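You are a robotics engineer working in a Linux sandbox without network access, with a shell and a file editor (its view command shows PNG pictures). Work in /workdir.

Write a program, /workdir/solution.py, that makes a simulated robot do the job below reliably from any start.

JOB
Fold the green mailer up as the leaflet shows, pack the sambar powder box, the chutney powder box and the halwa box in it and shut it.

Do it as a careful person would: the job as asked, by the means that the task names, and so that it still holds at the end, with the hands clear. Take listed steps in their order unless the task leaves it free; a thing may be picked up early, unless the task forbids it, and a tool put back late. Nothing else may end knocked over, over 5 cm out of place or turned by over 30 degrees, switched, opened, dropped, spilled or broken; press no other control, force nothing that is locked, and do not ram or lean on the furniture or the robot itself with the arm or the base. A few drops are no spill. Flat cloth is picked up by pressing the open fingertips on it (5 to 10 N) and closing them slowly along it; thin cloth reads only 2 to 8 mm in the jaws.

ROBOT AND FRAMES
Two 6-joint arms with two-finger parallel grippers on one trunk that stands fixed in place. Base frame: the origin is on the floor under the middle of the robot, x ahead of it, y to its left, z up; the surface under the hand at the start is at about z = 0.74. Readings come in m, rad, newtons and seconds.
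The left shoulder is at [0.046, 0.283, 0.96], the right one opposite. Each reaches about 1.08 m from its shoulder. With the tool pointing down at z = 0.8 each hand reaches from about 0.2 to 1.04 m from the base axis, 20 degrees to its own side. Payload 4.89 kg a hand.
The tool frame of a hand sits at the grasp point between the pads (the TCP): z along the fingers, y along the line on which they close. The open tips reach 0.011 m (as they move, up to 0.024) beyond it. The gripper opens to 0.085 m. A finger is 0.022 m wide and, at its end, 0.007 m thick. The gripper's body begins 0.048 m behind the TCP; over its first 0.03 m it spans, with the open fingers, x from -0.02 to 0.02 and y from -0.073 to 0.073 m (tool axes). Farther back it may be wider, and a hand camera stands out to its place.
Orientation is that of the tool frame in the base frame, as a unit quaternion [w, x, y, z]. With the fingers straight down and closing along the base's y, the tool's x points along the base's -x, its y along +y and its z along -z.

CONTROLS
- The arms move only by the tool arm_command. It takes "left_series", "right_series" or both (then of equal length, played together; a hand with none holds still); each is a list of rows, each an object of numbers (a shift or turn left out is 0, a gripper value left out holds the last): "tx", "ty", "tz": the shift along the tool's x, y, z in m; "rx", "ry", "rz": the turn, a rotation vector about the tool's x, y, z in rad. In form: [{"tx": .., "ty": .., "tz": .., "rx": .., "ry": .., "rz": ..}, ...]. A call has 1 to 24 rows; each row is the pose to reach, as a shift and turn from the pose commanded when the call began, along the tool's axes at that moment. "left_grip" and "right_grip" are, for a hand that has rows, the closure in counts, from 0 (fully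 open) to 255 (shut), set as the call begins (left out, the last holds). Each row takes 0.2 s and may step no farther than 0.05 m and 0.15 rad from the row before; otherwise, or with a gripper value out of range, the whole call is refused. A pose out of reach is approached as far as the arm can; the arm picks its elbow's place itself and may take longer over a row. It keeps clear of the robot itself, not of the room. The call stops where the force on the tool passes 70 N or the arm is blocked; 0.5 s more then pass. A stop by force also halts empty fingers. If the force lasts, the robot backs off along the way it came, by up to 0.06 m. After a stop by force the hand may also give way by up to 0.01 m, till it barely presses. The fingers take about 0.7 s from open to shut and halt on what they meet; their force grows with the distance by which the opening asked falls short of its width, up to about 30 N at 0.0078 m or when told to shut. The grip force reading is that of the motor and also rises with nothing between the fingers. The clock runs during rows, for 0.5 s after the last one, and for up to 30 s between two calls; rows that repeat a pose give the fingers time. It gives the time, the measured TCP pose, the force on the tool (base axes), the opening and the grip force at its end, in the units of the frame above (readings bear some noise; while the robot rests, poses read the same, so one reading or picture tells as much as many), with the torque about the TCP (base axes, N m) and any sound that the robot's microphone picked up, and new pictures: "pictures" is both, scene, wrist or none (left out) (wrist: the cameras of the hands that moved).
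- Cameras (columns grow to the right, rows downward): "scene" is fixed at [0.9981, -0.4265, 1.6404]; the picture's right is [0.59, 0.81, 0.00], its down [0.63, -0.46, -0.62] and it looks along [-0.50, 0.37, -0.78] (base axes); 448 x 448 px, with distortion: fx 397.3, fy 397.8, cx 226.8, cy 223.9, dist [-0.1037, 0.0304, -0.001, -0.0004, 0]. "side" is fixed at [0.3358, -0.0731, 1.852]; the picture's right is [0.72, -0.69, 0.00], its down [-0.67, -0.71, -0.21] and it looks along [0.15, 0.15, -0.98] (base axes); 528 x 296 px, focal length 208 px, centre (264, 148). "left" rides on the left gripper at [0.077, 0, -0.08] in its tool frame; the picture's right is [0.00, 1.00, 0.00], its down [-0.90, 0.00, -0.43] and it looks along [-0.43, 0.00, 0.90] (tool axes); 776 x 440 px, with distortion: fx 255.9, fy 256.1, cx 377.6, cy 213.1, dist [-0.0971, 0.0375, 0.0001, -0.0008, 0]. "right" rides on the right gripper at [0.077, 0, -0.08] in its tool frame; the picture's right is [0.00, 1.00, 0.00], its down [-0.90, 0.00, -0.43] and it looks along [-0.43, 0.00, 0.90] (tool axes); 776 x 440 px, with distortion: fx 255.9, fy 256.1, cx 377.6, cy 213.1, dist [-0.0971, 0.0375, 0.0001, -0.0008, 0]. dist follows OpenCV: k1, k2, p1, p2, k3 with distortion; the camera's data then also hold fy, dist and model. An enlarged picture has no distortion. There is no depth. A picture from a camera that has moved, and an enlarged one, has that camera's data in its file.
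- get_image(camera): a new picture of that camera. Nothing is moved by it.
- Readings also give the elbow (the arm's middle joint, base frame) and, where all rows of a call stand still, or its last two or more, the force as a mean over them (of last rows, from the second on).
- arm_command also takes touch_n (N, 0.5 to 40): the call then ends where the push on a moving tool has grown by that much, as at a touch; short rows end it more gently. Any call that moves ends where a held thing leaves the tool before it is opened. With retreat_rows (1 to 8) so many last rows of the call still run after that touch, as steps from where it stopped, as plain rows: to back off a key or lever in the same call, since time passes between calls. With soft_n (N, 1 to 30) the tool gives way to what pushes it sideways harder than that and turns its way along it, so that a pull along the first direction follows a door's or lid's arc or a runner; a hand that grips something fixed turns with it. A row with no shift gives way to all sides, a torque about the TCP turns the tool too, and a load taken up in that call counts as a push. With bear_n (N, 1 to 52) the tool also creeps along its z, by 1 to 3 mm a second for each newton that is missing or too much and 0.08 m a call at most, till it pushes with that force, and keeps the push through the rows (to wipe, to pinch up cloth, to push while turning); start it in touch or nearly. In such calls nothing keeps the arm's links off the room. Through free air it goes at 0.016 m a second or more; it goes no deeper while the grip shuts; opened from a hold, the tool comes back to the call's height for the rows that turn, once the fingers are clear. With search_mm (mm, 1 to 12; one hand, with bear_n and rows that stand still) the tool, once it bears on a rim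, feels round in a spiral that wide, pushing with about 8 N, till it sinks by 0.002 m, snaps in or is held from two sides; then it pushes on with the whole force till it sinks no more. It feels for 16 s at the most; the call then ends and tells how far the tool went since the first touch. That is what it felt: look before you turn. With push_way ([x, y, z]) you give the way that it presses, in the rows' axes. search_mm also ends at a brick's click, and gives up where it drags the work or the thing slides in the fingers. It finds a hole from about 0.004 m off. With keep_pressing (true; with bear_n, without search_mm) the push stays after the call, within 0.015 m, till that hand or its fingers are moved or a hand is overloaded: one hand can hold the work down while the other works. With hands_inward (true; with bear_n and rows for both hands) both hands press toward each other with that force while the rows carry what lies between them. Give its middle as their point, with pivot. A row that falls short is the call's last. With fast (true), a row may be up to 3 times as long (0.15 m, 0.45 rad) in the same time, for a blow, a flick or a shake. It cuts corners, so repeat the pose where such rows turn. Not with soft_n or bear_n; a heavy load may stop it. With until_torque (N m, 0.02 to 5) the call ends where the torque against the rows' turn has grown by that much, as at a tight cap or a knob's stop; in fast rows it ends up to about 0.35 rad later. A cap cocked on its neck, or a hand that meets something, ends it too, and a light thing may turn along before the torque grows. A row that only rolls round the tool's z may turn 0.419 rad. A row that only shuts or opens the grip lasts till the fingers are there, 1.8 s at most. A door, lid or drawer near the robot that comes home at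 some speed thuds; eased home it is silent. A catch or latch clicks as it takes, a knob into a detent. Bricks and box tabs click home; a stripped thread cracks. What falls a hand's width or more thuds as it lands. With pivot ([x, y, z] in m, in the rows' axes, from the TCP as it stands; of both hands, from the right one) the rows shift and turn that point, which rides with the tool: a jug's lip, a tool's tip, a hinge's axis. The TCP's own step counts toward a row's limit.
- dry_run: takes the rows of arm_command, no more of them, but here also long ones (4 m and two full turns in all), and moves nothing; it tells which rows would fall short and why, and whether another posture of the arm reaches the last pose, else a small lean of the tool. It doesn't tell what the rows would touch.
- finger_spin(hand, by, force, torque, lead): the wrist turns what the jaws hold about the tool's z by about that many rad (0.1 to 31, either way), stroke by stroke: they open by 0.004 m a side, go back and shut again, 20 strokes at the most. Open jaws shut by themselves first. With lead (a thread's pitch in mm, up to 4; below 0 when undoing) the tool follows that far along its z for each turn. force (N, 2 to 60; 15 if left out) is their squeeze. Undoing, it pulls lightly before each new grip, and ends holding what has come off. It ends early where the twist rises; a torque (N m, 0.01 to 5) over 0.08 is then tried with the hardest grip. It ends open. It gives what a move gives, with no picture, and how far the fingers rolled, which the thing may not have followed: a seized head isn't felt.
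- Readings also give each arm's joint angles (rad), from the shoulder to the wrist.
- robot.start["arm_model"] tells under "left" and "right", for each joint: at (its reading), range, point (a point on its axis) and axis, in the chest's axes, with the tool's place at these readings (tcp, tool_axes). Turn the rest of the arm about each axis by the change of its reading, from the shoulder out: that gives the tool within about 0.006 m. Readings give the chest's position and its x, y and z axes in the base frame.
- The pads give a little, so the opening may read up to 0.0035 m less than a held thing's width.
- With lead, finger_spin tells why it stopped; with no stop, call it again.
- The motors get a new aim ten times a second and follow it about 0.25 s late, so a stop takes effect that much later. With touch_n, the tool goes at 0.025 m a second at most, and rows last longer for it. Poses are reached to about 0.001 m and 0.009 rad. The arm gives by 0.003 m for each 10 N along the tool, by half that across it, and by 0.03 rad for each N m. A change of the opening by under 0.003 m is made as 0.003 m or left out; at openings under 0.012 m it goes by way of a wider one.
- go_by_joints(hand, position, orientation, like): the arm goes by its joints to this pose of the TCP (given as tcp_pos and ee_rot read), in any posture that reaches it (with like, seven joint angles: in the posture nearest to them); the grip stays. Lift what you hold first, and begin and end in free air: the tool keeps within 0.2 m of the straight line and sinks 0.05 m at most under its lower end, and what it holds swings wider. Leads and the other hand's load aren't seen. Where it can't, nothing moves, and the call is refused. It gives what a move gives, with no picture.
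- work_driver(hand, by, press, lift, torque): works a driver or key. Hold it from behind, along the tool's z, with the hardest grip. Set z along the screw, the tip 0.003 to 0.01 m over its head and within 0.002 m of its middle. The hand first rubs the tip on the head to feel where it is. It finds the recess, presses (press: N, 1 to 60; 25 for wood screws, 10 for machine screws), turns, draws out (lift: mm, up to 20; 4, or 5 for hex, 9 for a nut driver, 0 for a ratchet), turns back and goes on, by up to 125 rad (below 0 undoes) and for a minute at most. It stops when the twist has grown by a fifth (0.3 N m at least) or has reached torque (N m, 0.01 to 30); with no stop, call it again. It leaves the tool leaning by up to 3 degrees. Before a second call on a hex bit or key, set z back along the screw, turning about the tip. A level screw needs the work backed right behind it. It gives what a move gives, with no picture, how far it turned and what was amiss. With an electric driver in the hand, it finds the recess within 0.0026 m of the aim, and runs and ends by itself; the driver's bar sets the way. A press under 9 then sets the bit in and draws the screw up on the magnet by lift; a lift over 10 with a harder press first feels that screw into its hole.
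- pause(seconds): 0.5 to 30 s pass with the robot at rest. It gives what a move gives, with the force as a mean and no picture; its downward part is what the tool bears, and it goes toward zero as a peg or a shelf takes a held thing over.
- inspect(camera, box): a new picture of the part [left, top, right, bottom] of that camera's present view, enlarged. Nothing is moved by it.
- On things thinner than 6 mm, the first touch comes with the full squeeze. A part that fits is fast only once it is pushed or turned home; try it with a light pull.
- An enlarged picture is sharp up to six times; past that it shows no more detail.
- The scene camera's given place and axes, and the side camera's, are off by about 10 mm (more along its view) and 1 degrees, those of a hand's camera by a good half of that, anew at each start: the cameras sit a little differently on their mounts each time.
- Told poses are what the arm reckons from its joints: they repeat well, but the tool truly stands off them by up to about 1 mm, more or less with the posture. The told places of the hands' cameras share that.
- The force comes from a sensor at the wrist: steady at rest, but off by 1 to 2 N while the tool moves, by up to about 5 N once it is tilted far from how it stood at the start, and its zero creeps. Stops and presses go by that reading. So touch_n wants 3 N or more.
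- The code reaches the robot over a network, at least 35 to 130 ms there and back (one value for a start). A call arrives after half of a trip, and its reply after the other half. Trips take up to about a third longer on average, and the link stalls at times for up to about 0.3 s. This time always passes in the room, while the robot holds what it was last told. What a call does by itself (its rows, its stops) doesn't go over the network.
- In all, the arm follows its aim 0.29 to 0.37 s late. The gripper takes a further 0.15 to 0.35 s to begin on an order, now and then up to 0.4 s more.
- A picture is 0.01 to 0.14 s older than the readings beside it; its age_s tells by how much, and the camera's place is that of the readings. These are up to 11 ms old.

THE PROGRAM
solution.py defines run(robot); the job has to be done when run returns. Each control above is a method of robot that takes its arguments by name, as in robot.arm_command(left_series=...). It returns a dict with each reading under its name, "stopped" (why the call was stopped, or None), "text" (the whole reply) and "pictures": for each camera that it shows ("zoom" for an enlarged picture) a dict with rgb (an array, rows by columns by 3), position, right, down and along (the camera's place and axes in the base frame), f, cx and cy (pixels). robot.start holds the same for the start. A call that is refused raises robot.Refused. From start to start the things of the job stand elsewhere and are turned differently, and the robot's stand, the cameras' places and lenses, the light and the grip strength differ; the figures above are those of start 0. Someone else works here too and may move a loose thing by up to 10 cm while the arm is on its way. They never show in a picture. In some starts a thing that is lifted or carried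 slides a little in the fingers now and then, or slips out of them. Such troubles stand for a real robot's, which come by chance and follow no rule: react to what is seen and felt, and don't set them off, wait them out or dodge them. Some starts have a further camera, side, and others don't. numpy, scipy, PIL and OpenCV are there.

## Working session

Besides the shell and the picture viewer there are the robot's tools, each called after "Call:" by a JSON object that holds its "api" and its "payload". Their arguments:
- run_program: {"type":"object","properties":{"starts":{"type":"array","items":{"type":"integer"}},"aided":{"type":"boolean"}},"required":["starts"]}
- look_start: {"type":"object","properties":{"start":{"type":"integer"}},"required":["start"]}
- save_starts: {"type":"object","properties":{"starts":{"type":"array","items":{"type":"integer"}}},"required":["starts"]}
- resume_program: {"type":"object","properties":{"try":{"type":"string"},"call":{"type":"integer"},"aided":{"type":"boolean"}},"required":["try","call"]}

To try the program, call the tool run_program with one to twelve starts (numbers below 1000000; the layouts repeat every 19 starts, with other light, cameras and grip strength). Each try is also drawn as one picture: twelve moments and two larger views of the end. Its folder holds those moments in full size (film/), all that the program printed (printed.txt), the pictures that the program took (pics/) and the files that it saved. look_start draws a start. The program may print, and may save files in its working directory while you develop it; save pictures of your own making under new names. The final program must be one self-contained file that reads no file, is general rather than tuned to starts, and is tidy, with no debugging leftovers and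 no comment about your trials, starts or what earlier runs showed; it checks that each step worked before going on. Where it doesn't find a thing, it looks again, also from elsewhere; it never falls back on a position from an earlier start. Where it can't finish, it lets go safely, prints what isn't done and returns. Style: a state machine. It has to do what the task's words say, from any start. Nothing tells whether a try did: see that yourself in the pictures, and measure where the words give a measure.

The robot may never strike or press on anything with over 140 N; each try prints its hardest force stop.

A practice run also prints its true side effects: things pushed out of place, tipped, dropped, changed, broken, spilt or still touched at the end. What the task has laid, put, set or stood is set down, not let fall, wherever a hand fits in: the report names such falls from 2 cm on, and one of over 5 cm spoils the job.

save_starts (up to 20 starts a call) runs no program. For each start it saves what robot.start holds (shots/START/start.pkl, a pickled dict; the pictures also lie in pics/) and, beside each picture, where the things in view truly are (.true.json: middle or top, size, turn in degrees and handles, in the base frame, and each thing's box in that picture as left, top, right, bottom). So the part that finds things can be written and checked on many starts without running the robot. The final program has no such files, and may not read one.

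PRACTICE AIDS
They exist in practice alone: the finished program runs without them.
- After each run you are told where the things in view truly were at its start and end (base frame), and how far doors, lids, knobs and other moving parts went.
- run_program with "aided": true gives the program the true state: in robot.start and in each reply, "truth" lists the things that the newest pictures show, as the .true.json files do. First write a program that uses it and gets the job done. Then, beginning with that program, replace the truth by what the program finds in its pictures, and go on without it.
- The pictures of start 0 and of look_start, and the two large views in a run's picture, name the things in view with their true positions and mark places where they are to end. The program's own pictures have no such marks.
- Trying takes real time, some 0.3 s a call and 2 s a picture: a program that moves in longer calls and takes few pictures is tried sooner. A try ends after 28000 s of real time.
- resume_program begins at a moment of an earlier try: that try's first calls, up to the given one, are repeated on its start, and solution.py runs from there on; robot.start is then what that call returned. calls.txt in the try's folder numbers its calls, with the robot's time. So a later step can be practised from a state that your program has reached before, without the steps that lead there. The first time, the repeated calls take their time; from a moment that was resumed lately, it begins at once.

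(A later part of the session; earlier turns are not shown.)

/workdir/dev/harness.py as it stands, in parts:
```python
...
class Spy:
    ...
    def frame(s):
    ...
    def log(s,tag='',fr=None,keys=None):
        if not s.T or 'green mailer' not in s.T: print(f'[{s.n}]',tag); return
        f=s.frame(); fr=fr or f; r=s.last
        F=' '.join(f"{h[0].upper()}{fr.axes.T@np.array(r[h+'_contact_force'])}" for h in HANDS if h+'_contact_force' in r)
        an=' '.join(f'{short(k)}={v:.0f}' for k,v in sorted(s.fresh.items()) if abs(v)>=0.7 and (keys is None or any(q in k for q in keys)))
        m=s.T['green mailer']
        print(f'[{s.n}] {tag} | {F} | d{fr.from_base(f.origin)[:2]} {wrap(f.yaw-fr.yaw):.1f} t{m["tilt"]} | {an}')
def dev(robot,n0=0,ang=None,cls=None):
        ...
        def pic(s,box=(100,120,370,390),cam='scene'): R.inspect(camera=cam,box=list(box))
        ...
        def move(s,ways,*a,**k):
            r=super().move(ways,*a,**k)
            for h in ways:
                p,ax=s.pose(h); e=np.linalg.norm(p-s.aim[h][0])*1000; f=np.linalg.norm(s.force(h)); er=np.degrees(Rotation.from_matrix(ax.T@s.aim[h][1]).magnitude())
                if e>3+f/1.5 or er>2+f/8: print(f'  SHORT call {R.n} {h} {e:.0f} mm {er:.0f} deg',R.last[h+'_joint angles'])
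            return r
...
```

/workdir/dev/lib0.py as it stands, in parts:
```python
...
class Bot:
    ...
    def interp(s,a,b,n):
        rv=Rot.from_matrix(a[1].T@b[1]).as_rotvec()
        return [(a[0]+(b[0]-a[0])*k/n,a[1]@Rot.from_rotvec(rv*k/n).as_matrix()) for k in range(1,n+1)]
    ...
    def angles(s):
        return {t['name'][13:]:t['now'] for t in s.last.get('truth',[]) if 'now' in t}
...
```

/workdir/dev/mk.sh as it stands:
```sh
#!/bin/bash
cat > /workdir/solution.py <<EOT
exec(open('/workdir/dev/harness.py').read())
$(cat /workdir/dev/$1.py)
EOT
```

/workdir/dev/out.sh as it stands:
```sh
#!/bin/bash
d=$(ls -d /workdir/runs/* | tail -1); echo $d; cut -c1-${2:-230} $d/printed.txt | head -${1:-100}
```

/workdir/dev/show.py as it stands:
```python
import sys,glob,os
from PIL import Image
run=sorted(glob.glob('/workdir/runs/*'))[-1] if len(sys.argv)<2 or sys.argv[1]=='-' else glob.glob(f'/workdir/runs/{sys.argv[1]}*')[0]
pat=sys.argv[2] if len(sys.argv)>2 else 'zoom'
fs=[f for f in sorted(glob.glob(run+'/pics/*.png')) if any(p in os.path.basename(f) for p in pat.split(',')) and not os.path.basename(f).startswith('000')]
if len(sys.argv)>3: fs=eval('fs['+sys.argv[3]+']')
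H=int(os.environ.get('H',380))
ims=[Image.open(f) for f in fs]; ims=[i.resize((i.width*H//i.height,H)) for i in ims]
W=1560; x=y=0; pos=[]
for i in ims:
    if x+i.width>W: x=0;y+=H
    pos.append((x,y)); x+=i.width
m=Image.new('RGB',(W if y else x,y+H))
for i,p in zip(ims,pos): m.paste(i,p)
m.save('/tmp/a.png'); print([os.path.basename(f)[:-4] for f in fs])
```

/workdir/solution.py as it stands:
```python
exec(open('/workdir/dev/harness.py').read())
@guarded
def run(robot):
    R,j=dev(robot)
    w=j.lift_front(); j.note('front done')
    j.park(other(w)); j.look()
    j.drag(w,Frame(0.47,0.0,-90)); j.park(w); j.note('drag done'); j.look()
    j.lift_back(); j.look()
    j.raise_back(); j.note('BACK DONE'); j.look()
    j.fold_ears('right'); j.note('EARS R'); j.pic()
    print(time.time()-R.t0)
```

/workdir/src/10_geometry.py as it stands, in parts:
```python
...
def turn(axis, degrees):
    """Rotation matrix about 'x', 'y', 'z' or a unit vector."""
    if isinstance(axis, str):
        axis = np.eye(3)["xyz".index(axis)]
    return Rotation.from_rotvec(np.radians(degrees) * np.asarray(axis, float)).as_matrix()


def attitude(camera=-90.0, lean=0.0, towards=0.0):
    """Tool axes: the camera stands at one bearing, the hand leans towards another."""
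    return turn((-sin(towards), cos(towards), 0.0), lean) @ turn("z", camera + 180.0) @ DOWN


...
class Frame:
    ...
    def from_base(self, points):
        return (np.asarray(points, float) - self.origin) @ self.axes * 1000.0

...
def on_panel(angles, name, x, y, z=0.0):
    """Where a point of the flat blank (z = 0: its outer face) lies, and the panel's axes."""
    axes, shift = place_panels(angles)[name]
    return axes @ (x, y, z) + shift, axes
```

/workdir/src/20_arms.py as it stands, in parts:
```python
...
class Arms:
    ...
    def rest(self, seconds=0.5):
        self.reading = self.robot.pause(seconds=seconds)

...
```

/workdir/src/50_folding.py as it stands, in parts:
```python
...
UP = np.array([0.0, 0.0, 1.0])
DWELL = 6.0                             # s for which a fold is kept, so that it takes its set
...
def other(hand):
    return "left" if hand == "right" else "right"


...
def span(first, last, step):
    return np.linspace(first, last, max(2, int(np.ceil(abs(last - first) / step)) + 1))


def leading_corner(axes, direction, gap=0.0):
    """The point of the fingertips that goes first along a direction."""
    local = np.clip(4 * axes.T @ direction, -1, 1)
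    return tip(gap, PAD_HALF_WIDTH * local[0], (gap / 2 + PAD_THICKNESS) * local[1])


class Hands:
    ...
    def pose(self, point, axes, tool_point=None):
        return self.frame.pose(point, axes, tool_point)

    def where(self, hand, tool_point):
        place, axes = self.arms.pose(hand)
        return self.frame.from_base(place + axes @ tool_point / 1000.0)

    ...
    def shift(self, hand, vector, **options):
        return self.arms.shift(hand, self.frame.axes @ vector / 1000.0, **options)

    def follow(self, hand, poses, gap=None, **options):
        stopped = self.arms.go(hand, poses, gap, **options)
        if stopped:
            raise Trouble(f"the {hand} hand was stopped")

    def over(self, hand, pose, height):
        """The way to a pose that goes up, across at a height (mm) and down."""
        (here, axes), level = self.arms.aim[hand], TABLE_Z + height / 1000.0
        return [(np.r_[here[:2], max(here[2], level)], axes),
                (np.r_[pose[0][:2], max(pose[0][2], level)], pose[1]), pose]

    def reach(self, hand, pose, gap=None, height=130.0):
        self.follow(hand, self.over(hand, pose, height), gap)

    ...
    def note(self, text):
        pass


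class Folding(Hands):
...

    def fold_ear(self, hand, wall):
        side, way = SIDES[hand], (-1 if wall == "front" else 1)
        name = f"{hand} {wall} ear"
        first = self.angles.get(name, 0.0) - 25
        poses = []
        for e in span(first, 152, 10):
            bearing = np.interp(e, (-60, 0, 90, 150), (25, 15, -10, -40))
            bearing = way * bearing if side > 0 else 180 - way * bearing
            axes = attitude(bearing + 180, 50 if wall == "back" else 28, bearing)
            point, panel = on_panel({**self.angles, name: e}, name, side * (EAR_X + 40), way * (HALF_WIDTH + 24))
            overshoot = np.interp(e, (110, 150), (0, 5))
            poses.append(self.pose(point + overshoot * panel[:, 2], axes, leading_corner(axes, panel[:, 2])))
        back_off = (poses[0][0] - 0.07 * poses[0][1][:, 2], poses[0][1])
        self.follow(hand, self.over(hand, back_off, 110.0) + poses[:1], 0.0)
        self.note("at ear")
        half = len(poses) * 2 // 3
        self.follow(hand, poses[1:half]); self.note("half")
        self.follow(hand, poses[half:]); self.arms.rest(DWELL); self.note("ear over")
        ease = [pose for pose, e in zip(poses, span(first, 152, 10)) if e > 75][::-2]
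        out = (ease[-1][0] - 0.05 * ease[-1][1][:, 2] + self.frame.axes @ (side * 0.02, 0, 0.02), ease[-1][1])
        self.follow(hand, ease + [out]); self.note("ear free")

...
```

View /tmp/a.png

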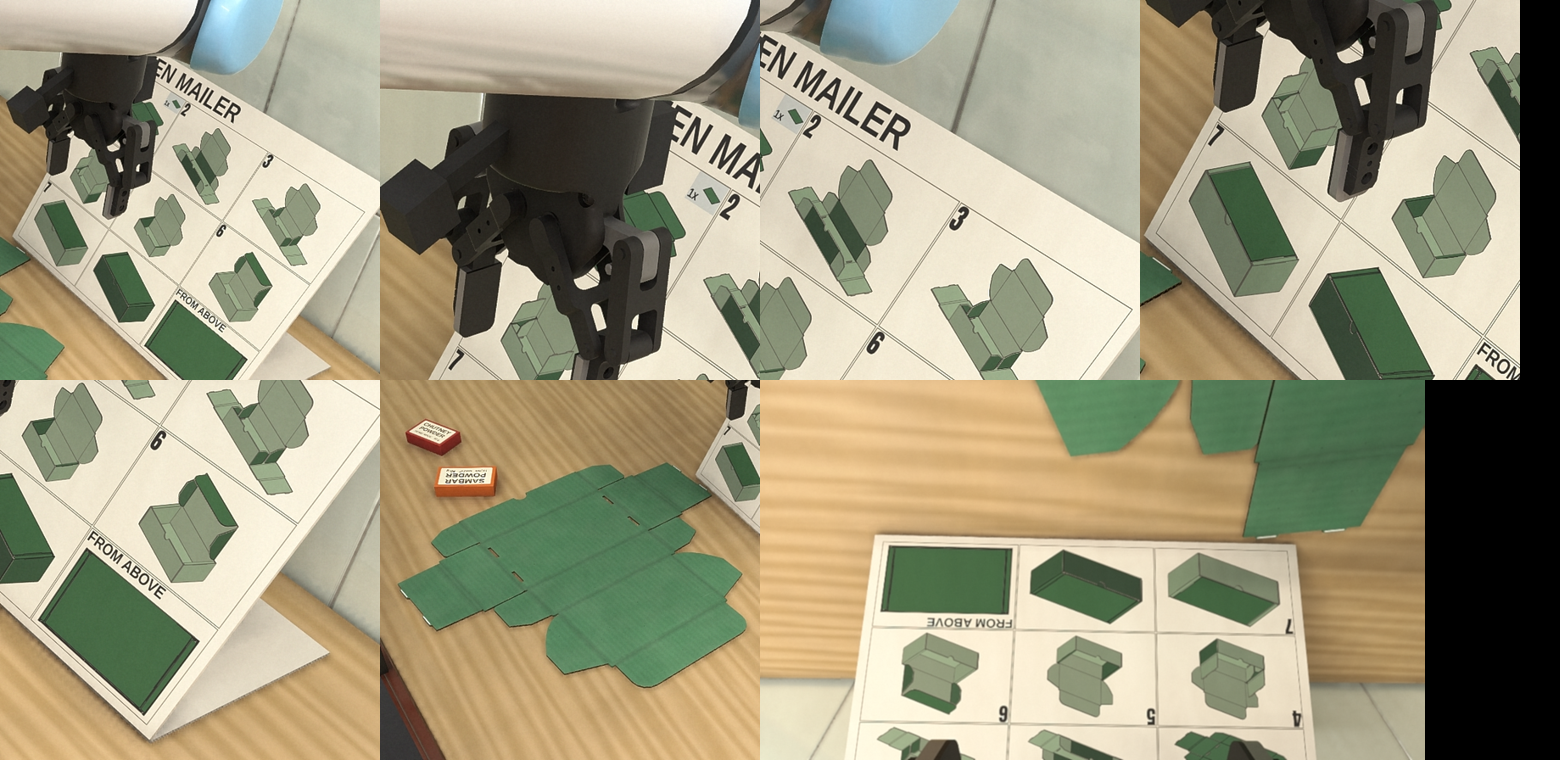

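```bash
cd /workdir && python - <<'E'
s=open('src/50_folding.py').read()
i=s.index('    def fold_ear(self')
s=s[:i]+'''    def pinch(self, hand, x=55.0):
        """Take the front wall between the fingers; gives the point and the axes of the grip."""
        side = SIDES[hand]
        point, axes = np.array([x * side, -HALF_WIDTH, 32.0]), attitude(90 - 90 * side)
        self.reach(hand, self.pose(point - (0, 5, 0), axes), 44.0)
        self.follow(hand, [self.pose(point, axes)], 0.0)
        self.arms.rest()
        self.arms.loaded[hand] = True
        self.angles["front"] = 90.0
        self.note(f"pinched {self.arms.gap(hand):.1f}")
        return point, axes

    def unpinch(self, hand):
        self.arms.grip(hand, 30.0)
        self.arms.loaded[hand] = False
        self.shift(hand, 90 * UP)

    def fold_ear(self, hand, wall):
        side, way = SIDES[hand], (-1 if wall == "front" else 1)
        name = f"{hand} {wall} ear"
        radius, lean, bearings = (42, 50, (25, 15, -10, -40)) if wall == "back" else (34, 22, (25, 15, 5, -5))

        def behind(angle):
            bearing = way * np.interp(angle, (-60, 0, 90, 150), bearings)
            bearing = bearing if side > 0 else 180 - bearing
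            axes = attitude(bearing + 180, lean, bearing)
            point, panel = on_panel({**self.angles, name: angle}, name, side * (EAR_X + radius), way * (HALF_WIDTH + 22))
            overshoot = np.interp(angle, (110, 150), (0, 4 if wall == "back" else 1))
            return self.pose(point + overshoot * panel[:, 2], axes, leading_corner(axes, panel[:, 2]))

        def drawn_back(pose, by):
            return pose[0] - by * pose[1][:, 2], pose[1]

        poses = [behind(angle) for angle in span(-35, 152, 10)]
        self.follow(hand, self.over(hand, drawn_back(poses[0], 0.06), 110.0) + poses, 0.0)
        self.arms.rest(DWELL)
        self.note("ear over")
        self.follow(hand, [behind(angle) for angle in span(135, 80, 18)] + [drawn_back(behind(80), 0.06)])
        self.note("ear free")

    def raise_flap(self, hand, grip):
        """Tip the tray, put a finger under the side flap and stand the flap up."""
        side, holder = SIDES[hand], other(hand)
        edge = np.array([-side * HALF_LENGTH, 0.0, 0.0])
        inward = np.array([-side, 0.0, 0.0])

        def tipped(angle):
            tilt = turn("y", -side * angle)
            return self.pose(edge + tilt @ (grip[0] - edge), tilt @ grip[1])

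        def under(angle, gap=0.0):
            axes = turn("x", 8) @ attitude(-90, np.interp(angle, (25, 80), (35, 0)), 90 - 90 * side)
            bends = {f"{hand} outer": angle, f"{hand} top": 3, f"{hand} inner": 3}
            end = on_panel(bends, f"{hand} inner", side * END_X, 0.0)[0]
            back = tip(gap, 0, np.sign(inward @ axes[:, 1]) * (gap / 2 + PAD_THICKNESS))
            return self.pose(end + 18 * axes[:, 2], axes, back)

        first = under(17)
        outside = (first[0] - self.frame.axes @ inward * 0.025, first[1])
        self.follow(hand, self.over(hand, outside, 120.0), 0.0)
        self.follow(holder, [tipped(angle) for angle in (3, 6, 9)])
        self.note("tipped")
        self.follow(hand, [first, under(20)])
        self.note("under")
        self.arms.loaded[hand] = True
        self.arms.move({holder: [tipped(angle) for angle in (7, 5, 3, 1.5, 0)],
                        hand: [under(angle) for angle in (22, 24, 26, 28, 30)]})
        self.note("set down")
        self.follow(hand, [under(angle) for angle in span(36, 72, 7)])
        self.note("72")
        self.follow(hand, [under(78, 46.0)], 46.0)
        self.note("opened")
        self.follow(hand, [under(84, 46.0), under(90, 46.0)])
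        self.note("upright")

    def roll_flap(self, hand):
        """Fold the upright flap's upper half in and down, and squeeze it home."""
        side = SIDES[hand]
        axes = turn("x", 8) @ attitude(-90)
        way = np.sign(-side * axes[0, 1])

        def on_wall(bend, gap=46.0):
            bends = {f"{hand} outer": 90, f"{hand} top": bend / 2, f"{hand} inner": bend / 2}
            point = on_panel(bends, f"{hand} inner", side * (INNER_X + 44), 0.0)[0]
            return self.pose(point, axes, tip(gap, 0, way * (gap / 2 + PAD_THICKNESS)))

        def astride(gap, z, slack=1.0):
            return self.pose((side * (HALF_LENGTH + CARD / 2 + slack), 0, z), axes, tip(gap, 0, -way * gap / 2))

        self.follow(hand, [on_wall(bend) for bend in span(15, 50, 12)])
        self.note("50")
        self.follow(hand, [on_wall(bend) for bend in span(60, 85, 12)] + [astride(46, 66, 3)])
        self.note("level")
        self.follow(hand, [astride(46, 52, 2), astride(46, 40)])
        self.note("down")
        for gap, z in ((36, 30), (26, 25), (17, 23), (10, 22)):
            self.follow(hand, [astride(gap, z)] * 2, gap)
            self.note(f"gap {self.arms.gap(hand):.1f}")
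        self.arms.grip(hand, 0.0)
        self.note(f"squeezed {self.arms.gap(hand):.1f}")
        self.arms.rest(2.0)
        self.arms.grip(hand, 26.0)
        self.note("opened")
        self.arms.loaded[hand] = False
        self.shift(hand, 70 * UP)
        self.note("rolled")

    def fold_side(self, hand):
        grip = self.pinch(other(hand))
        for wall in ("back", "front"):
            self.fold_ear(hand, wall)
        self.raise_flap(hand, grip)
        self.roll_flap(hand)
        self.unpinch(other(hand))
'''
open('src/50_folding.py','w').write(s)
E
cat > dev/t2.py <<'E'
@guarded
def run(robot):
    R,j=dev(robot,46,{'front':85,'back':84})
    try: j.fold_side('right')
    finally:
        R.get_image(camera='right'); j.pic()
E
dev/mk.sh t2
```

```text
(no output)
```

Call:
{"api": "resume_program", "payload": {"try": "runs/020_start9", "call": 46, "aided": true}}

```text
start 9: the program ran to its end; ended at 201 s after 33 calls; force stops 0; side effects: none; picture: runs/021_start9/film.png
truly, at the start (base frame, m): green mailer middle [0.572, 0.027, 0.741], turned -99.0 degrees; sambar powder box middle [0.634, 0.425, 0.75], turned 13.0 degrees; green mailer inside top [0.576, 0.027, 0.743], turned -99.0 degrees; chutney powder box middle [0.406, 0.319, 0.75], turned -33.0 degrees; halwa box middle [0.499, -0.309, 0.75], turned -58.0 degrees; green mailer right outer wall middle [0.55, -0.111, 0.741], turned to -0.0 degrees (shut 90.0, open 0.0); green mailer left inner wall middle [0.605, 0.234, 0.741], turned to 0.0 degrees (shut 90.0, open 0.0); green mailer right wall top middle [0.545, -0.145, 0.741], turned to 0.0 degrees (shut 90.0, open 0.0); green mailer right inner wall middle [0.539, -0.179, 0.741], turned to 0.0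 degrees (shut 90.0, open 0.0); green mailer right front ear middle [0.462, -0.089, 0.741], turned to -0.0 degrees (shut 90.0, open 0.0); green mailer right back ear middle [0.641, -0.117, 0.741], turned to 0.0 degrees (shut 90.0, open 0.0); green mailer left wall top middle [0.6, 0.2, 0.741], turned to 0.0 degrees (shut 90.0, open 0.0); green mailer front wall middle [0.482, 0.042, 0.741], turned to 0.0 degrees (shut 90.0, open 0.0); green mailer back wall middle [0.663, 0.013, 0.741], turned to -0.0 degrees (shut 90.0, open 0.0); green mailer left outer wall middle [0.594, 0.165, 0.741], turned to -0.0 degrees (shut 90.0, open 0.0); green mailer left front ear middle [0.503, 0.172, 0.741], turned to -0.0 degrees (shut 90.0, open 0.0)
truly, at the end (base frame, m): green mailer middle [0.47, 0.002, 0.741], turned -90.0 degrees; sambar powder box middle [0.634, 0.425, 0.75], turned 13.0 degrees; green mailer inside top [0.474, 0.002, 0.743], turned -90.0 degrees; chutney powder box middle [0.406, 0.319, 0.75], turned -33.0 degrees; halwa box middle [0.499, -0.309, 0.75], turned -58.0 degrees; green mailer right inner wall middle [0.469, -0.12, 0.811], turned to 71.7 degrees (shut 90.0, open 0.0); green mailer right wall top middle [0.469, -0.147, 0.794], turned to 29.7 degrees (shut 90.0, open 0.0); green mailer right lid wing middle [0.544, -0.119, 0.863], turned to 0.3 degrees (shut 90.0, open 0.0); green mailer right front ear middle [0.433, -0.105, 0.774], turned to 85.0 degrees (shut 90.0, open 0.0); green mailer right back ear middle [0.508, -0.108, 0.775], turned to 79.6 degrees (shut 90.0, open 0.0); green mailer right outer wall middle [0.469, -0.126, 0.766], turned to 50.7 degrees (shut 90.0, open 0.0); green mailer front wall middle [0.407, 0.002, 0.773],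 turned to 85.0 degrees (shut 90.0, open 0.0); green mailer lid middle [0.545, 0.001, 0.862], turned to 4.1 degrees (shut 90.0, open 0.0); green mailer left front ear middle [0.404, 0.134, 0.771], turned to -9.0 degrees (shut 90.0, open 0.0); green mailer back wall middle [0.535, 0.001, 0.773], turned to 81.0 degrees (shut 90.0, open 0.0); green mailer left lid wing middle [0.546, 0.122, 0.863], turned to 0.4 degrees (shut 90.0, open 0.0)
truly, parts that move: green mailer right outer wall turns from 90 (shut) to 0 (open) degrees: -0 at the start, -0 to 90.5 on the way, 50.7 at the end; green mailer left inner wall turns from 90 (shut) to 0 (open) degrees: 0 at the start, 0 to 0 on the way, -0 at the end; green mailer right wall top turns from 90 (shut) to 0 (open) degrees: 0 at the start, 0 to 59.4 on the way, 29.7 at the end; green mailer right inner wall turns from 90 (shut) to 0 (open) degrees: 0 at the start, 0 to 124.6 on the way, 71.7 at the end; green mailer right front ear turns from 90 (shut) to 0 (open) degrees: -0 at the start, -23.3 to 144.8 on the way, 85 at the end; green mailer right back ear turns from 90 (shut) to 0 (open) degrees: 0 at the start, -21.7 to 128.4 on the way, 79.6 at the end; green mailer left wall top turns from 90 (shut) to 0 (open) degrees: 0 at the start, 0 to 1.3 on the way, 1.1 at the end; green mailer front wall turns from 90 (shut) to 0 (open) degrees: 0 at the start, 0 to 144.8 on the way, 85 at the end
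90 LFE=-9 LT=1 RBE=74 RFE=145
[57] ear free | L[0.2 0.4 1.1] R[-0.7  0.8  0.4] | d[-0.9  0.5] 0.1 t0 | back=75 front=90 LFE=-9 LT=1 RBE=74 RFE=85
[59] tipped | L[2.1 0.  4.1] R[-1.3  1.1 -0.1] | d[-5.5  0.2] -0.0 t9 | back=75 front=91 LBE=-6 LFE=-9 LO=7 LT=1 RBE=74 RFE=85
[60] under | L[1.1 0.1 4.1] R[ 0.5  1.1 -0.1] | d[-5.9  0.3] 0.1 t9 | back=75 front=91 LBE=-6 LFE=-9 LO=7 LT=1 RBE=74 RFE=85 RI=1 RO=3 RT=2
[61] set down | L[-0.6 -0.4  0.8] R[-0.   1.  -0.8] | d[-0.5  0.5] 0.1 t1 | back=75 front=90 LFE=-9 LO=1 LT=1 RBE=74 RFE=85 RI=8 RO=26 RT=9
[62] 72 | L[-0.2  0.5  0.3] R[ 0.3 -0.4  0.2] | d[-0.8  1.1] 0.3 t1 | back=74 front=90 LFE=-9 LO=1 LT=1 RBE=82 RFE=88 RI=7 RO=69 RT=8
[63] opened | L[-0.5 -0.2 -0.1] R[-0.4 -0.2  0.4] | d[-1.   0.9] 0.2 t0 | back=74 front=90 LFE=-9 LO=1 LT=1 RBE=85 RFE=89 RI=6 RO=77 RT=7
[64] upright | L[-0.1 -0.8 -0.1] R[0.3 0.  0.5] | d[-0.9  1. ] 0.2 t1 | back=74 front=90 LFE=-9 LO=1 LT=1 RBE=90 RFE=90 RI=6 RO=90 RT=7
[65] 50 | L[-1.1 -0.2 -0.5] R[1.2 0.2 1.9] | d[-1.9  1. ] 0.3 t0 | back=74 front=90 LFE=-9 LO=1 lid=4 RBE=93 RFE=90 RI=14 RO=90 RT=31
[66] level | L[ 0.1  0.  -1.8] R[-0.3 -0.8  4.5] | d[-1.3  1.1] 0.3 t0 | back=75 front=90 LFE=-9 LO=1 lid=4 RBE=99 RFE=90 RI=34 RO=90 RT=59
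[67] down | L[ 1.1 -0.2 -1.6] R[-1.4  0.9  7.1] | d[-1.3  1. ] 0.3 t0 | back=75 front=90 LFE=-9 lid=4 RBE=93 RFE=90 RI=89 RO=90 RT=40
[68] gap 40.9 | L[ 0.7  0.6 -3.5] R[ 0.2 -1.7 21.8] | d[-1.2  0.7] 0.2 t0 | back=75 front=90 LFE=-9 lid=4 RBE=89 RFE=90 RI=106 RO=89 RT=34
[69] gap 30.1 | L[ 0.9  0.7 -1.7] R[-1.3 -7.  33.1] | d[-1.   0.8] 0.3 t0 | back=76 front=90 LFE=-9 lid=4 RBE=89 RFE=90 RI=109 RO=89 RT=35
[70] gap 25.9 | L[3.4 0.5 0. ] R[-13.   -4.6  27.3] | d[-0.9  0.9] 0.3 t0 | back=77 front=90 LFE=-9 LT=1 RBE=89 RFE=90 RI=115 RO=90 RT=37
[71] gap 19.9 | L[ 6.7  1.1 -1.2] R[-12.   -3.8  21.8] | d[0.  1.1] 0.4 t0 | back=78 front=90 LFE=-9 LT=1 RBE=90 RFE=90 RI=118 RO=90 RT=44
[72] squeezed 10.1 | L[ 4.7  1.7 -1.7] R[ 0.4 -2.1 17. ] | d[-0.   1.2] 0.3 t0 | back=79 front=90 LFE=-9 LT=1 RBE=90 RFE=90 RI=125 RO=90 RT=53
  SHORT call 74 right 6 mm 0 deg [0.429, 0.396, 0.0, 2.192, 2.716, 1.634, 0.436]
[74] opened | L[ 1.2 -0.2 -0.4] R[-1.9 -0.5  1.1] | d[-0.8  0.6] 0.1 t0 | back=82 front=90 LFE=-9 LT=1 RBE=90 RFE=90 RI=116 RO=90 RT=50
  SHORT call 75 right 6 mm 0 deg [0.422, 0.26, 0.0, 2.155, 2.536, 1.627, 0.431]
[75] rolled | L[-0.8 -0.4 -0.3] R[-0.8 -0.3  0.1] | d[-0.8  0.7] 0.2 t0 | back=81 front=90 LFE=-9 lid=4 RBE=80 RFE=87 RI=72 RO=51 RT=30
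```

```bash
cd /workdir && dev/out.sh 6; H=440 python dev/show.py 021 zoom,right
```

```text
/workdir/runs/021_start9
[49] pinched 2.8 | L[ 0.2 -0.7  0.4] R[-0.9  0.6  0.3] | d[-0.1  0.8] 0.2 t0 | back=82 front=90 LBE=-8 LFE=-9 LT=1 lid=5 RBE=-8
[52] ear over | L[-28.9   0.    1.8] R[29.2 -0.8  5.4] | d[-11.3   2.2] 1.7 t0 | back=75 front=90 LFE=-9 LT=1 RBE=128 RFE=-10
[53] ear free | L[-0.1 -0.6 -0.2] R[-1.2  1.3 -0.4] | d[-1.   0.6] 0.1 t0 | back=74 front=90 LFE=-9 LT=1 RBE=74 RFE=-10
[56] ear over | L[-3.  -3.2  0.7] R[2.  3.9 0.8] | d[-0.2 -1.6] -1.2 t0 | back=74 front=90 LFE=-9 LT=1 RBE=74 RFE=145
[57] ear free | L[0.2 0.4 1.1] R[-0.7  0.8  0.4] | d[-0.9  0.5] 0.1 t0 | back=75 front=90 LFE=-9 LT=1 RBE=74 RFE=85
[59] tipped | L[2.1 0.  4.1] R[-1.3  1.1 -0.1] | d[-5.5  0.2] -0.0 t9 | back=75 front=91 LBE=-6 LFE=-9 LO=7 LT=1 RBE=74 RFE=85
['105_right', '106_zoom']
```

View /tmp/a.png

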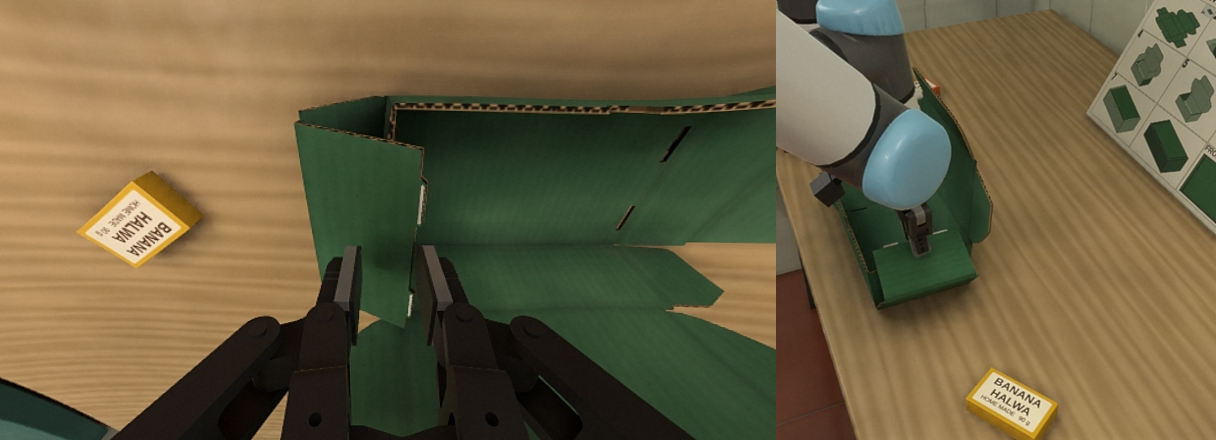

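```bash
cd /workdir && python - <<'E'
s=open('src/50_folding.py').read()
i=s.index('    def fold_ear(self'); k=s.index('    def raise_flap')
s=s[:i]+'''    def sideways(self, hand, lean, bearing=0.0):
        """Tool axes for a hand that reaches in from its own side, the camera to the front."""
        side = SIDES[hand]
        return turn("z", side * bearing) @ attitude(-90, lean, 90 - 90 * side)

    def fold_ear(self, hand, wall):
        side, way = SIDES[hand], (-1 if wall == "front" else 1)
        name = f"{hand} {wall} ear"
        radius = 42 if wall == "back" else 35
        axes = self.sideways(hand, 54, -8 if wall == "back" else 0)

        def behind(angle):
            point, panel = on_panel({**self.angles, name: angle}, name, side * (EAR_X + radius), way * (HALF_WIDTH + 17))
            corner = leading_corner(axes, panel[:, 2])
            point[2] = 11.0 + (axes @ (corner - leading_corner(axes, -UP)))[2]
            return self.pose(point + np.interp(angle, (110, 150), (0, 2)) * panel[:, 2], axes, corner)

        def drawn_back(pose, by):
            return pose[0] - by * pose[1][:, 2], pose[1]

        poses = [behind(angle) for angle in span(-30, 152, 10)]
        self.follow(hand, self.over(hand, drawn_back(poses[0], 0.06), 90.0) + poses, 0.0)
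        self.arms.rest(DWELL)
        self.note("ear over")
        self.follow(hand, [behind(angle) for angle in span(135, 80, 18)] + [drawn_back(behind(80), 0.09)])
        self.note("ear free")

    def square_back(self, hand):
        """Push the back wall up against the stop that its ear makes."""
        side = SIDES[hand]
        axes = self.sideways(hand, 54, 28)
        corner = leading_corner(axes, np.array([0.0, -1.0, 0.0]))

        def behind(y, x=88.0):
            return self.pose((side * x, HALF_WIDTH + y, 48), axes, corner)

        self.follow(hand, [behind(0, 210), behind(35, 170), behind(22), behind(8), behind(-3)])
        self.note("squared")
        self.arms.rest(DWELL)
        self.follow(hand, [behind(25), behind(35, 170), behind(0, 220)])
        self.note("left")

'''+s[k:]
s=s.replace('((36, 30), (26, 25), (17, 23), (10, 22))','((36, 37), (26, 36), (17, 35), (10, 35))')
s=s.replace('''        self.raise_flap(hand, grip)''','''        self.square_back(hand)
        self.raise_flap(hand, grip)''')
s=s.replace('''        grip = self.pinch(other(hand))
''','''        grip = grip or self.pinch(other(hand))
''').replace('def fold_side(self, hand):','def fold_side(self, hand, grip=None):')
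s=s.replace('''        self.note("tipped")
''','').replace('''        self.note("under")
''','').replace('''        self.note("set down")
''','').replace('''        self.note("72")
''','').replace('''46.0)
        self.note("opened")
''','''46.0)
''')
open('src/50_folding.py','w').write(s)
E
cat > dev/t2.py <<'E'
@guarded
def run(robot):
    R,j=dev(robot,49,{'front':90,'back':82})
    j.arms.loaded['left']=True
    try: j.fold_side('right',(np.array([-55,-HALF_WIDTH,32.]),attitude(180)))
    finally:
        R.get_image(camera='right'); j.pic()
E
dev/mk.sh t2
```

```text
(no output)
```

Call:
{"api": "resume_program", "payload": {"try": "runs/021_start9", "call": 49, "aided": true}}

```text
start 9: the program ran to its end; ended at 208 s after 33 calls; force stops 0; side effects: none; picture: runs/022_start9/film.png
truly, at the start (base frame, m): green mailer middle [0.572, 0.027, 0.741], turned -99.0 degrees; sambar powder box middle [0.634, 0.425, 0.75], turned 13.0 degrees; green mailer inside top [0.576, 0.027, 0.743], turned -99.0 degrees; chutney powder box middle [0.406, 0.319, 0.75], turned -33.0 degrees; halwa box middle [0.499, -0.309, 0.75], turned -58.0 degrees; green mailer right outer wall middle [0.55, -0.111, 0.741], turned to -0.0 degrees (shut 90.0, open 0.0); green mailer left inner wall middle [0.605, 0.234, 0.741], turned to 0.0 degrees (shut 90.0, open 0.0); green mailer right wall top middle [0.545, -0.145, 0.741], turned to 0.0 degrees (shut 90.0, open 0.0); green mailer right inner wall middle [0.539, -0.179, 0.741], turned to 0.0 degrees (shut 90.0, open 0.0); green mailer right front ear middle [0.462, -0.089, 0.741], turned to -0.0 degrees (shut 90.0, open 0.0); green mailer right back ear middle [0.641, -0.117, 0.741], turned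 to 0.0 degrees (shut 90.0, open 0.0); green mailer left wall top middle [0.6, 0.2, 0.741], turned to 0.0 degrees (shut 90.0, open 0.0); green mailer front wall middle [0.482, 0.042, 0.741], turned to 0.0 degrees (shut 90.0, open 0.0); green mailer back wall middle [0.663, 0.013, 0.741], turned to -0.0 degrees (shut 90.0, open 0.0); green mailer left outer wall middle [0.594, 0.165, 0.741], turned to -0.0 degrees (shut 90.0, open 0.0); green mailer left front ear middle [0.503, 0.172, 0.741], turned to -0.0 degrees (shut 90.0, open 0.0)
truly, at the end (base frame, m): green mailer middle [0.47, 0.002, 0.741], turned -90.0 degrees; sambar powder box middle [0.634, 0.425, 0.75], turned 13.0 degrees; green mailer inside top [0.474, 0.002, 0.743], turned -90.0 degrees; chutney powder box middle [0.406, 0.319, 0.75], turned -33.0 degrees; halwa box middle [0.499, -0.309, 0.75], turned -58.0 degrees; green mailer right inner wall middle [0.469, -0.118, 0.811], turned to 63.2 degrees (shut 90.0, open 0.0); green mailer right lid wing middle [0.543, -0.119, 0.863], turned to 0.3 degrees (shut 90.0, open 0.0); green mailer right wall top middle [0.469, -0.146, 0.794], turned to 40.4 degrees (shut 90.0, open 0.0); green mailer right front ear middle [0.433, -0.103, 0.774], turned to 89.5 degrees (shut 90.0, open 0.0); green mailer right back ear middle [0.508, -0.104, 0.775], turned to 88.0 degrees (shut 90.0, open 0.0); green mailer right outer wall middle [0.469, -0.126, 0.766], turned to 51.1 degrees (shut 90.0, open 0.0); green mailer front wall middle [0.407, 0.002, 0.773], turned to 85.0 degrees (shut 90.0, open 0.0); green mailer lid middle [0.544, 0.001, 0.863], turned to 4.1 degrees (shut 90.0, open 0.0); green mailer left front ear middle [0.404, 0.134, 0.771], turned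 to -8.8 degrees (shut 90.0, open 0.0); green mailer tuck flap middle [0.539, 0.001, 0.948], turned to 24.1 degrees (shut 90.0, open 0.0); green mailer left lid wing middle [0.545, 0.122, 0.863], turned to 0.4 degrees (shut 90.0, open 0.0)
truly, parts that move: green mailer right outer wall turns from 90 (shut) to 0 (open) degrees: -0 at the start, -0 to 90.4 on the way, 51.1 at the end; green mailer left inner wall turns from 90 (shut) to 0 (open) degrees: 0 at the start, 0 to 0 on the way, -0 at the end; green mailer right wall top turns from 90 (shut) to 0 (open) degrees: 0 at the start, 0 to 72.7 on the way, 40.4 at the end; green mailer right inner wall turns from 90 (shut) to 0 (open) degrees: 0 at the start, 0 to 110.7 on the way, 63.2 at the end; green mailer right front ear turns from 90 (shut) to 0 (open) degrees: -0 at the start, -9.4 to 152.5 on the way, 89.5 at the end; green mailer right back ear turns from 90 (shut) to 0 (open) degrees: 0 at the start, -7.6 to 151.5 on the way, 88 at the end; green mailer left wall top turns from 90 (shut) to 0 (open) degrees: 0 at the start, 0 to 1.3 on the way, 1 at the end; green mailer front wall turns from 90 (shut) to 0 (open) degrees: 0 at the start, 0 to 90.4 on the way, 85 at the end
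[52] ear over | L[-0.   0.8 -0.2] R[-0.4  0.7 -0.3] | d[-0.5  0.4] 0.3 t0 | back=78 front=90 LFE=-9 LT=1 lid=5 RBE=151 RFE=-9
[53] ear free | L[ 0.3 -0.9  1. ] R[-1.2  1.1  0. ] | d[ 0.1 -0.4] -0.0 t0 | back=77 front=90 LBE=-8 LFE=-9 LT=1 RBE=88 RFE=-9
[56] ear over | L[-0.1 -0.7  0.6] R[-1.   2.6 -0.1] | d[ 0.  -0.5] -0.3 t0 | back=77 front=90 LBE=-8 LFE=-9 LT=1 RBE=88 RFE=152
[57] ear free | L[-0.1  0.1  0.4] R[-1.1  1.3  0. ] | d[ 0.1 -0.3] -0.1 t0 | back=77 front=90 LBE=-8 LFE=-9 LT=1 RBE=88 RFE=90
[58] squared | L[-0.7 -1.  -0.2] R[-0.2  2.5 -0.4] | d[-0.  -0.6] -0.2 t0 | back=92 front=90 LFE=-9 LT=1 lid=4 RBE=88 RFE=90
[60] left | L[-0.2 -0.1  0.4] R[-0.6  1.1  0. ] | d[-0.1 -0. ] -0.0 t0 | back=84 front=90 LBE=-8 LFE=-9 LT=1 lid=4 RBE=88
[67] upright | L[-0.3 -0.5  0.1] R[0.4 0.4 0.3] | d[-0.8 -0. ] 0.0 t0 | back=81 front=90 LBE=-7 LFE=-9 LO=1 LT=1 RBE=90 RFE=90 RI=5 RO=90 RT=6
[68] 50 | L[-0.8 -0.4  0. ] R[ 0.7 -0.9  2.3] | d[-0.8  0.1] 0.1 t0 | back=81 front=90 LFE=-9 LO=1 LT=1 lid=4 RBE=90 RFE=90 RI=14 RO=90 RT=31
[69] level | L[ 0.  -0.7  0. ] R[-0.8 -0.3  3.3] | d[-0.8  0.3] 0.2 t0 | back=82 front=90 LFE=-9 LO=1 LT=1 lid=4 RBE=90 RFE=90 RI=37 RO=90 RT=58
[70] down | L[ 0.6 -1.   0.2] R[-0.9  0.1  2.9] | d[-0.8  0.2] 0.1 t0 | back=82 front=90 LFE=-9 LO=1 LT=1 lid=4 RBE=91 RFE=90 RI=63 RO=90 RT=64
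[71] gap 36.4 | L[ 0.5 -0.5  0.2] R[-1.2 -1.1  1.8] | d[-0.4  0.1] 0.1 t0 | back=83 front=90 LFE=-9 LO=1 LT=1 lid=4 RBE=89 RFE=90 RI=68 RO=89 RT=70
[72] gap 27.3 | L[ 0.7 -0.8 -0.1] R[-1.8  0.7  0.2] | d[-0.3 -0. ] 0.0 t0 | back=83 front=90 LFE=-9 LO=1 LT=1 lid=4 RBE=89 RFE=90 RI=79 RO=88 RT=72
[73] gap 17.1 | L[ 0.2 -0.4  0.1] R[-1.7 -0.1  0.8] | d[-0.1 -0.1] 0.0 t0 | back=83 front=90 LFE=-9 LO=1 LT=1 lid=4 RBE=89 RFE=90 RI=93 RO=89 RT=73
[74] gap 12.9 | L[ 2.9 -0.6  0. ] R[-3.9 -0.   0.1] | d[0.4 0. ] -0.2 t0 | back=83 front=90 LFE=-9 LO=1 LT=1 lid=4 RBE=90 RFE=90 RI=103 RO=90 RT=71
[75] squeezed 9.1 | L[ 1.3 -0.9  0.3] R[-2.   0.5  0.7] | d[-0.2  0.1] -0.3 t0 | back=83 front=90 LFE=-9 LO=1 LT=1 lid=4 RBE=90 RFE=90 RI=111 RO=90 RT=69
[77] opened | L[ 1.4 -0.4  0.3] R[-2.3  0.2  2. ] | d[-0.2  0.1] -0.2 t0 | back=83 front=90 LFE=-9 LO=1 LT=1 lid=4 RBE=89 RFE=90 RI=98 RO=89 RT=64
[78] rolled | L[ 0.3 -0.4  0. ] R[-0.5 -0.1  0.2] | d[-0.8  0.3] 0.1 t0 | back=82 front=90 LFE=-9 LT=1 lid=4 RBE=88 RFE=90 RI=63 RO=51 RT=40
```

```bash
cd /workdir && cat > dev/t2.py <<'E'
@guarded
def run(robot):
    R,j=dev(robot,74,{'front':90,'back':82})
    j.arms.loaded={'left':True,'right':True}
    hand='right'; side=1
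    axes = turn("x", 8) @ attitude(-90)
    way = np.sign(-side * axes[0, 1])
    def astride(gap, z, slack=0.0):
        return j.pose((side * (HALF_LENGTH + CARD / 2 + slack), 0, z), axes, tip(gap, 0, -way * gap / 2))
    keys=['top','inner','outer','back']
    for z in (34,30,27,24,21,18,15):
        j.follow(hand,[astride(10,z)]*2,8.0)
        R.log(f'z {z} real {j.where(hand,tip(10))[2]:.1f} gap {j.arms.gap(hand):.1f} gf {R.last["right_grip_force"]}',j.frame,keys)
    j.arms.grip(hand,0); R.log(f'gap {j.arms.gap(hand):.1f}',j.frame,keys)
    print(R.last['text'][-400:])
    j.arms.rest(2); 
    j.follow(hand,[astride(10,35)]*2,26.0); j.note('up')
    j.shift(hand,70*UP); j.note('out')
    R.get_image(camera='right')
E
dev/mk.sh t2
```

```text
(no output)
```

Call:
{"api": "resume_program", "payload": {"try": "runs/022_start9", "call": 74, "aided": true}}

```text
start 9: the program ran to its end; ended at 214 s after 12 calls; force stops 0; side effects: parcel front is still touched; picture: runs/023_start9/film.png
truly, at the start (base frame, m): green mailer middle [0.572, 0.027, 0.741], turned -99.0 degrees; sambar powder box middle [0.634, 0.425, 0.75], turned 13.0 degrees; green mailer inside top [0.576, 0.027, 0.743], turned -99.0 degrees; chutney powder box middle [0.406, 0.319, 0.75], turned -33.0 degrees; halwa box middle [0.499, -0.309, 0.75], turned -58.0 degrees; green mailer right outer wall middle [0.55, -0.111, 0.741], turned to -0.0 degrees (shut 90.0, open 0.0); green mailer left inner wall middle [0.605, 0.234, 0.741], turned to 0.0 degrees (shut 90.0, open 0.0); green mailer right wall top middle [0.545, -0.145, 0.741], turned to 0.0 degrees (shut 90.0, open 0.0); green mailer right inner wall middle [0.539, -0.179, 0.741], turned to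 0.0 degrees (shut 90.0, open 0.0); green mailer right front ear middle [0.462, -0.089, 0.741], turned to -0.0 degrees (shut 90.0, open 0.0); green mailer right back ear middle [0.641, -0.117, 0.741], turned to 0.0 degrees (shut 90.0, open 0.0); green mailer left wall top middle [0.6, 0.2, 0.741], turned to 0.0 degrees (shut 90.0, open 0.0); green mailer front wall middle [0.482, 0.042, 0.741], turned to 0.0 degrees (shut 90.0, open 0.0); green mailer back wall middle [0.663, 0.013, 0.741], turned to -0.0 degrees (shut 90.0, open 0.0); green mailer left outer wall middle [0.594, 0.165, 0.741], turned to -0.0 degrees (shut 90.0, open 0.0); green mailer left front ear middle [0.503, 0.172, 0.741], turned to -0.0 degrees (shut 90.0, open 0.0)
truly, at the end (base frame, m): green mailer middle [0.47, 0.002, 0.742], turned -90.0 degrees; sambar powder box middle [0.634, 0.425, 0.75], turned 13.0 degrees; green mailer inside top [0.474, 0.002, 0.743], turned -90.0 degrees; chutney powder box middle [0.406, 0.319, 0.75], turned -33.0 degrees; halwa box middle [0.499, -0.309, 0.75], turned -58.0 degrees; green mailer front wall middle [0.41, 0.002, 0.773], turned to 89.7 degrees (shut 90.0, open 0.0); green mailer right inner wall middle [0.469, -0.117, 0.809], turned to 66.1 degrees (shut 90.0, open 0.0); green mailer right lid wing middle [0.542, -0.119, 0.864], turned to 0.3 degrees (shut 90.0, open 0.0); green mailer left front ear middle [0.406, 0.134, 0.772], turned to -8.8 degrees (shut 90.0, open 0.0); green mailer right wall top middle [0.469, -0.146, 0.794], turned to 40.3 degrees (shut 90.0, open 0.0); green mailer right front ear middle [0.436, -0.103, 0.772], turned to 89.5 degrees (shut 90.0, open 0.0); green mailer right back ear middle [0.507, -0.104, 0.775],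 turned to 88.1 degrees (shut 90.0, open 0.0); green mailer right outer wall middle [0.469, -0.126, 0.766], turned to 51.4 degrees (shut 90.0, open 0.0); green mailer left outer wall middle [0.471, 0.142, 0.742], turned to 0.6 degrees (shut 90.0, open 0.0); green mailer lid middle [0.543, 0.001, 0.863], turned to 4.1 degrees (shut 90.0, open 0.0); green mailer back wall middle [0.535, 0.001, 0.773], turned to 82.2 degrees (shut 90.0, open 0.0)
truly, parts that move: green mailer right outer wall turns from 90 (shut) to 0 (open) degrees: -0 at the start, -0 to 90.4 on the way, 51.4 at the end; green mailer left inner wall turns from 90 (shut) to 0 (open) degrees: 0 at the start, 0 to 0 on the way, -0 at the end; green mailer right wall top turns from 90 (shut) to 0 (open) degrees: 0 at the start, 0 to 72.7 on the way, 40.3 at the end; green mailer right inner wall turns from 90 (shut) to 0 (open) degrees: 0 at the start, 0 to 110.9 on the way, 66.1 at the end; green mailer right front ear turns from 90 (shut) to 0 (open) degrees: -0 at the start, -9.4 to 152.5 on the way, 89.5 at the end; green mailer right back ear turns from 90 (shut) to 0 (open) degrees: 0 at the start, -7.6 to 151.5 on the way, 88.1 at the end; green mailer left wall top turns from 90 (shut) to 0 (open) degrees: 0 at the start, 0 to 1.3 on the way, 1 at the end; green mailer front wall turns from 90 (shut) to 0 (open) degrees: 0 at the start, 0 to 90.4 on the way, 89.7 at the end
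[75] z 34 real 34.9 gap 10.5 gf 7.9 | L[ 2.2 -1.  -0.2] R[-3.4  0.7  0.7] | d[-0.1 -0.2] -0.2 t0 | back=83 LO=1 LT=1 RBE=90 RI=109 RO=90 RT=69
[76] z 30 real 34.8 gap 10.1 gf 6.6 | L[ 2.2 -0.7 -0.7] R[-1.2 -1.7 10.3] | d[-0.2 -0.3] -0.1 t0 | back=83 LO=1 LT=1 RBE=90 RI=110 RO=90 RT=69
[77] z 27 real 32.2 gap 10.1 gf 7.4 | L[ 2.5 -0.6 -0.5] R[-3.1 -0.6 10.6] | d[-0.1 -0.3] -0.1 t0 | back=83 LO=1 LT=1 RBE=90 RI=110 RO=90 RT=69
[78] z 24 real 28.2 gap 9.5 gf 5.4 | L[ 2.7 -0.8 -0.3] R[-3.  -0.4  7.9] | d[-0.2 -0.3] -0.1 t0 | back=83 LO=1 LT=1 RBE=90 RI=111 RO=90 RT=69
[79] z 21 real 24.7 gap 9.5 gf 5.2 | L[ 2.6 -1.  -0.3] R[-2.7  1.7  7.7] | d[-0.3 -0.2] -0.2 t0 | back=83 LO=1 LT=1 RBE=90 RI=111 RO=90 RT=69
[80] z 18 real 21.3 gap 9.5 gf 4.8 | L[ 2.6 -0.8 -0.6] R[-3.8 -0.7  8.2] | d[-0.3 -0.2] -0.2 t0 | back=83 LO=1 LT=1 RBE=90 RI=110 RO=90 RT=70
[81] z 15 real 18.6 gap 9.5 gf 4.1 | L[ 2.6 -0.8 -0.6] R[-2.1  0.8  7.6] | d[-0.3 -0.2] -0.2 t0 | back=83 LO=1 LT=1 RBE=90 RI=110 RO=90 RT=70
[82] gap 9.1 | L[ 2.  -1.  -0.8] R[-2.1  1.8  6.8] | d[-0.2 -0.2] -0.2 t0 | back=83 LO=1 LT=1 RBE=90 RI=111 RO=90 RT=69
mean force: [1.91, 2.38, 6.9]
right_ft_torque: [-0.02, 0.05, -0.12]
right_finger_gap: 0.0091
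right_grip_force: 43.1
right_joint angles: [0.428, 0.419, 0.0, 2.196, 2.744, 1.635, 0.433]
right_elbow: [0.2151, -0.3421, 1.348]
right joints allow a turn about the tool's z of: [2.618, -3.491]
chest position: [-0.0001, -0.0001, 0.9601]
chest axes: [[1.0, 0.0, 0.0001], [0.0, 1.0, 0.0], [-0.0001, 0.0, 1.0]]
[84] up | L[ 2.4 -0.1  0.1] R[-2.4 -0.2 -0.5] | d[-0.4  0.3] -0.0 t0 | back=83 front=90 LFE=-9 LO=1 LT=1 lid=4 RBE=89 RFE=90 RI=104 RO=89 RT=59
[85] out | L[ 0.1 -0.5  0.5] R[-1.  -0.2 -0.2] | d[-1.2  0.1] 0.2 t0 | back=82 front=90 LFE=-9 LT=1 lid=4 RBE=88 RFE=90 RI=66 RO=51 RT=40
```

```bash
cd /workdir && cat > dev/t2.py <<'E'
@guarded
def run(robot):
    R,j=dev(robot,69,{'front':90,'back':82})
    j.arms.loaded={'left':True,'right':True}
    hand='right'; side=1
    axes = turn("x", 8) @ attitude(-90)
    way = np.sign(-side * axes[0, 1])
    def astride(gap, z, slack=0.0):
        return j.pose((side * (HALF_LENGTH + CARD / 2 + slack), 0, z), axes, tip(gap, 0, -way * gap / 2))
    def heel(x,z,gap=46): return j.pose((side*x,0,z),axes,tip(gap,0,way*gap/2))
    keys=['top','inner','outer','back']
    def L(t):
        R.log(f'{t} z {j.where(hand,tip(j.arms.gap(hand)))[2]:.1f} gap {j.arms.gap(hand):.1f}',j.frame,keys)
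    j.follow(hand,[heel(75,69),heel(92,70)]); L('near')
    for z in (66,62,58,54):
        j.follow(hand,[heel(92,z)]*2); L(f'press {z}')
    j.arms.rest(6); L('dwelt')
    j.follow(hand,[heel(92,64),heel(78,60),astride(46,54,2)]); L('slid')
    j.follow(hand,[astride(46,40,1)]); L('down')
    for gap, z in ((36, 37), (26, 35), (17, 32), (10, 29)):
        j.follow(hand, [astride(gap, z,0.5)] * 2, gap); L('close')
    j.arms.grip(hand,0); L('shut')
    for n,t in R.T.items():
        if 'right' in n and 'wall' in n: print(n,j.frame.from_base(t['centre']),t['size'])
    j.follow(hand,[astride(10,22)]*2); L('drag down')
    j.follow(hand,[astride(10,14)]*2); L('drag down')
    j.follow(hand,[astride(10,29)]*2,26.0); L('up')
    j.shift(hand,70*UP); L('out')
E
dev/mk.sh t2
```

```text
(no output)
```

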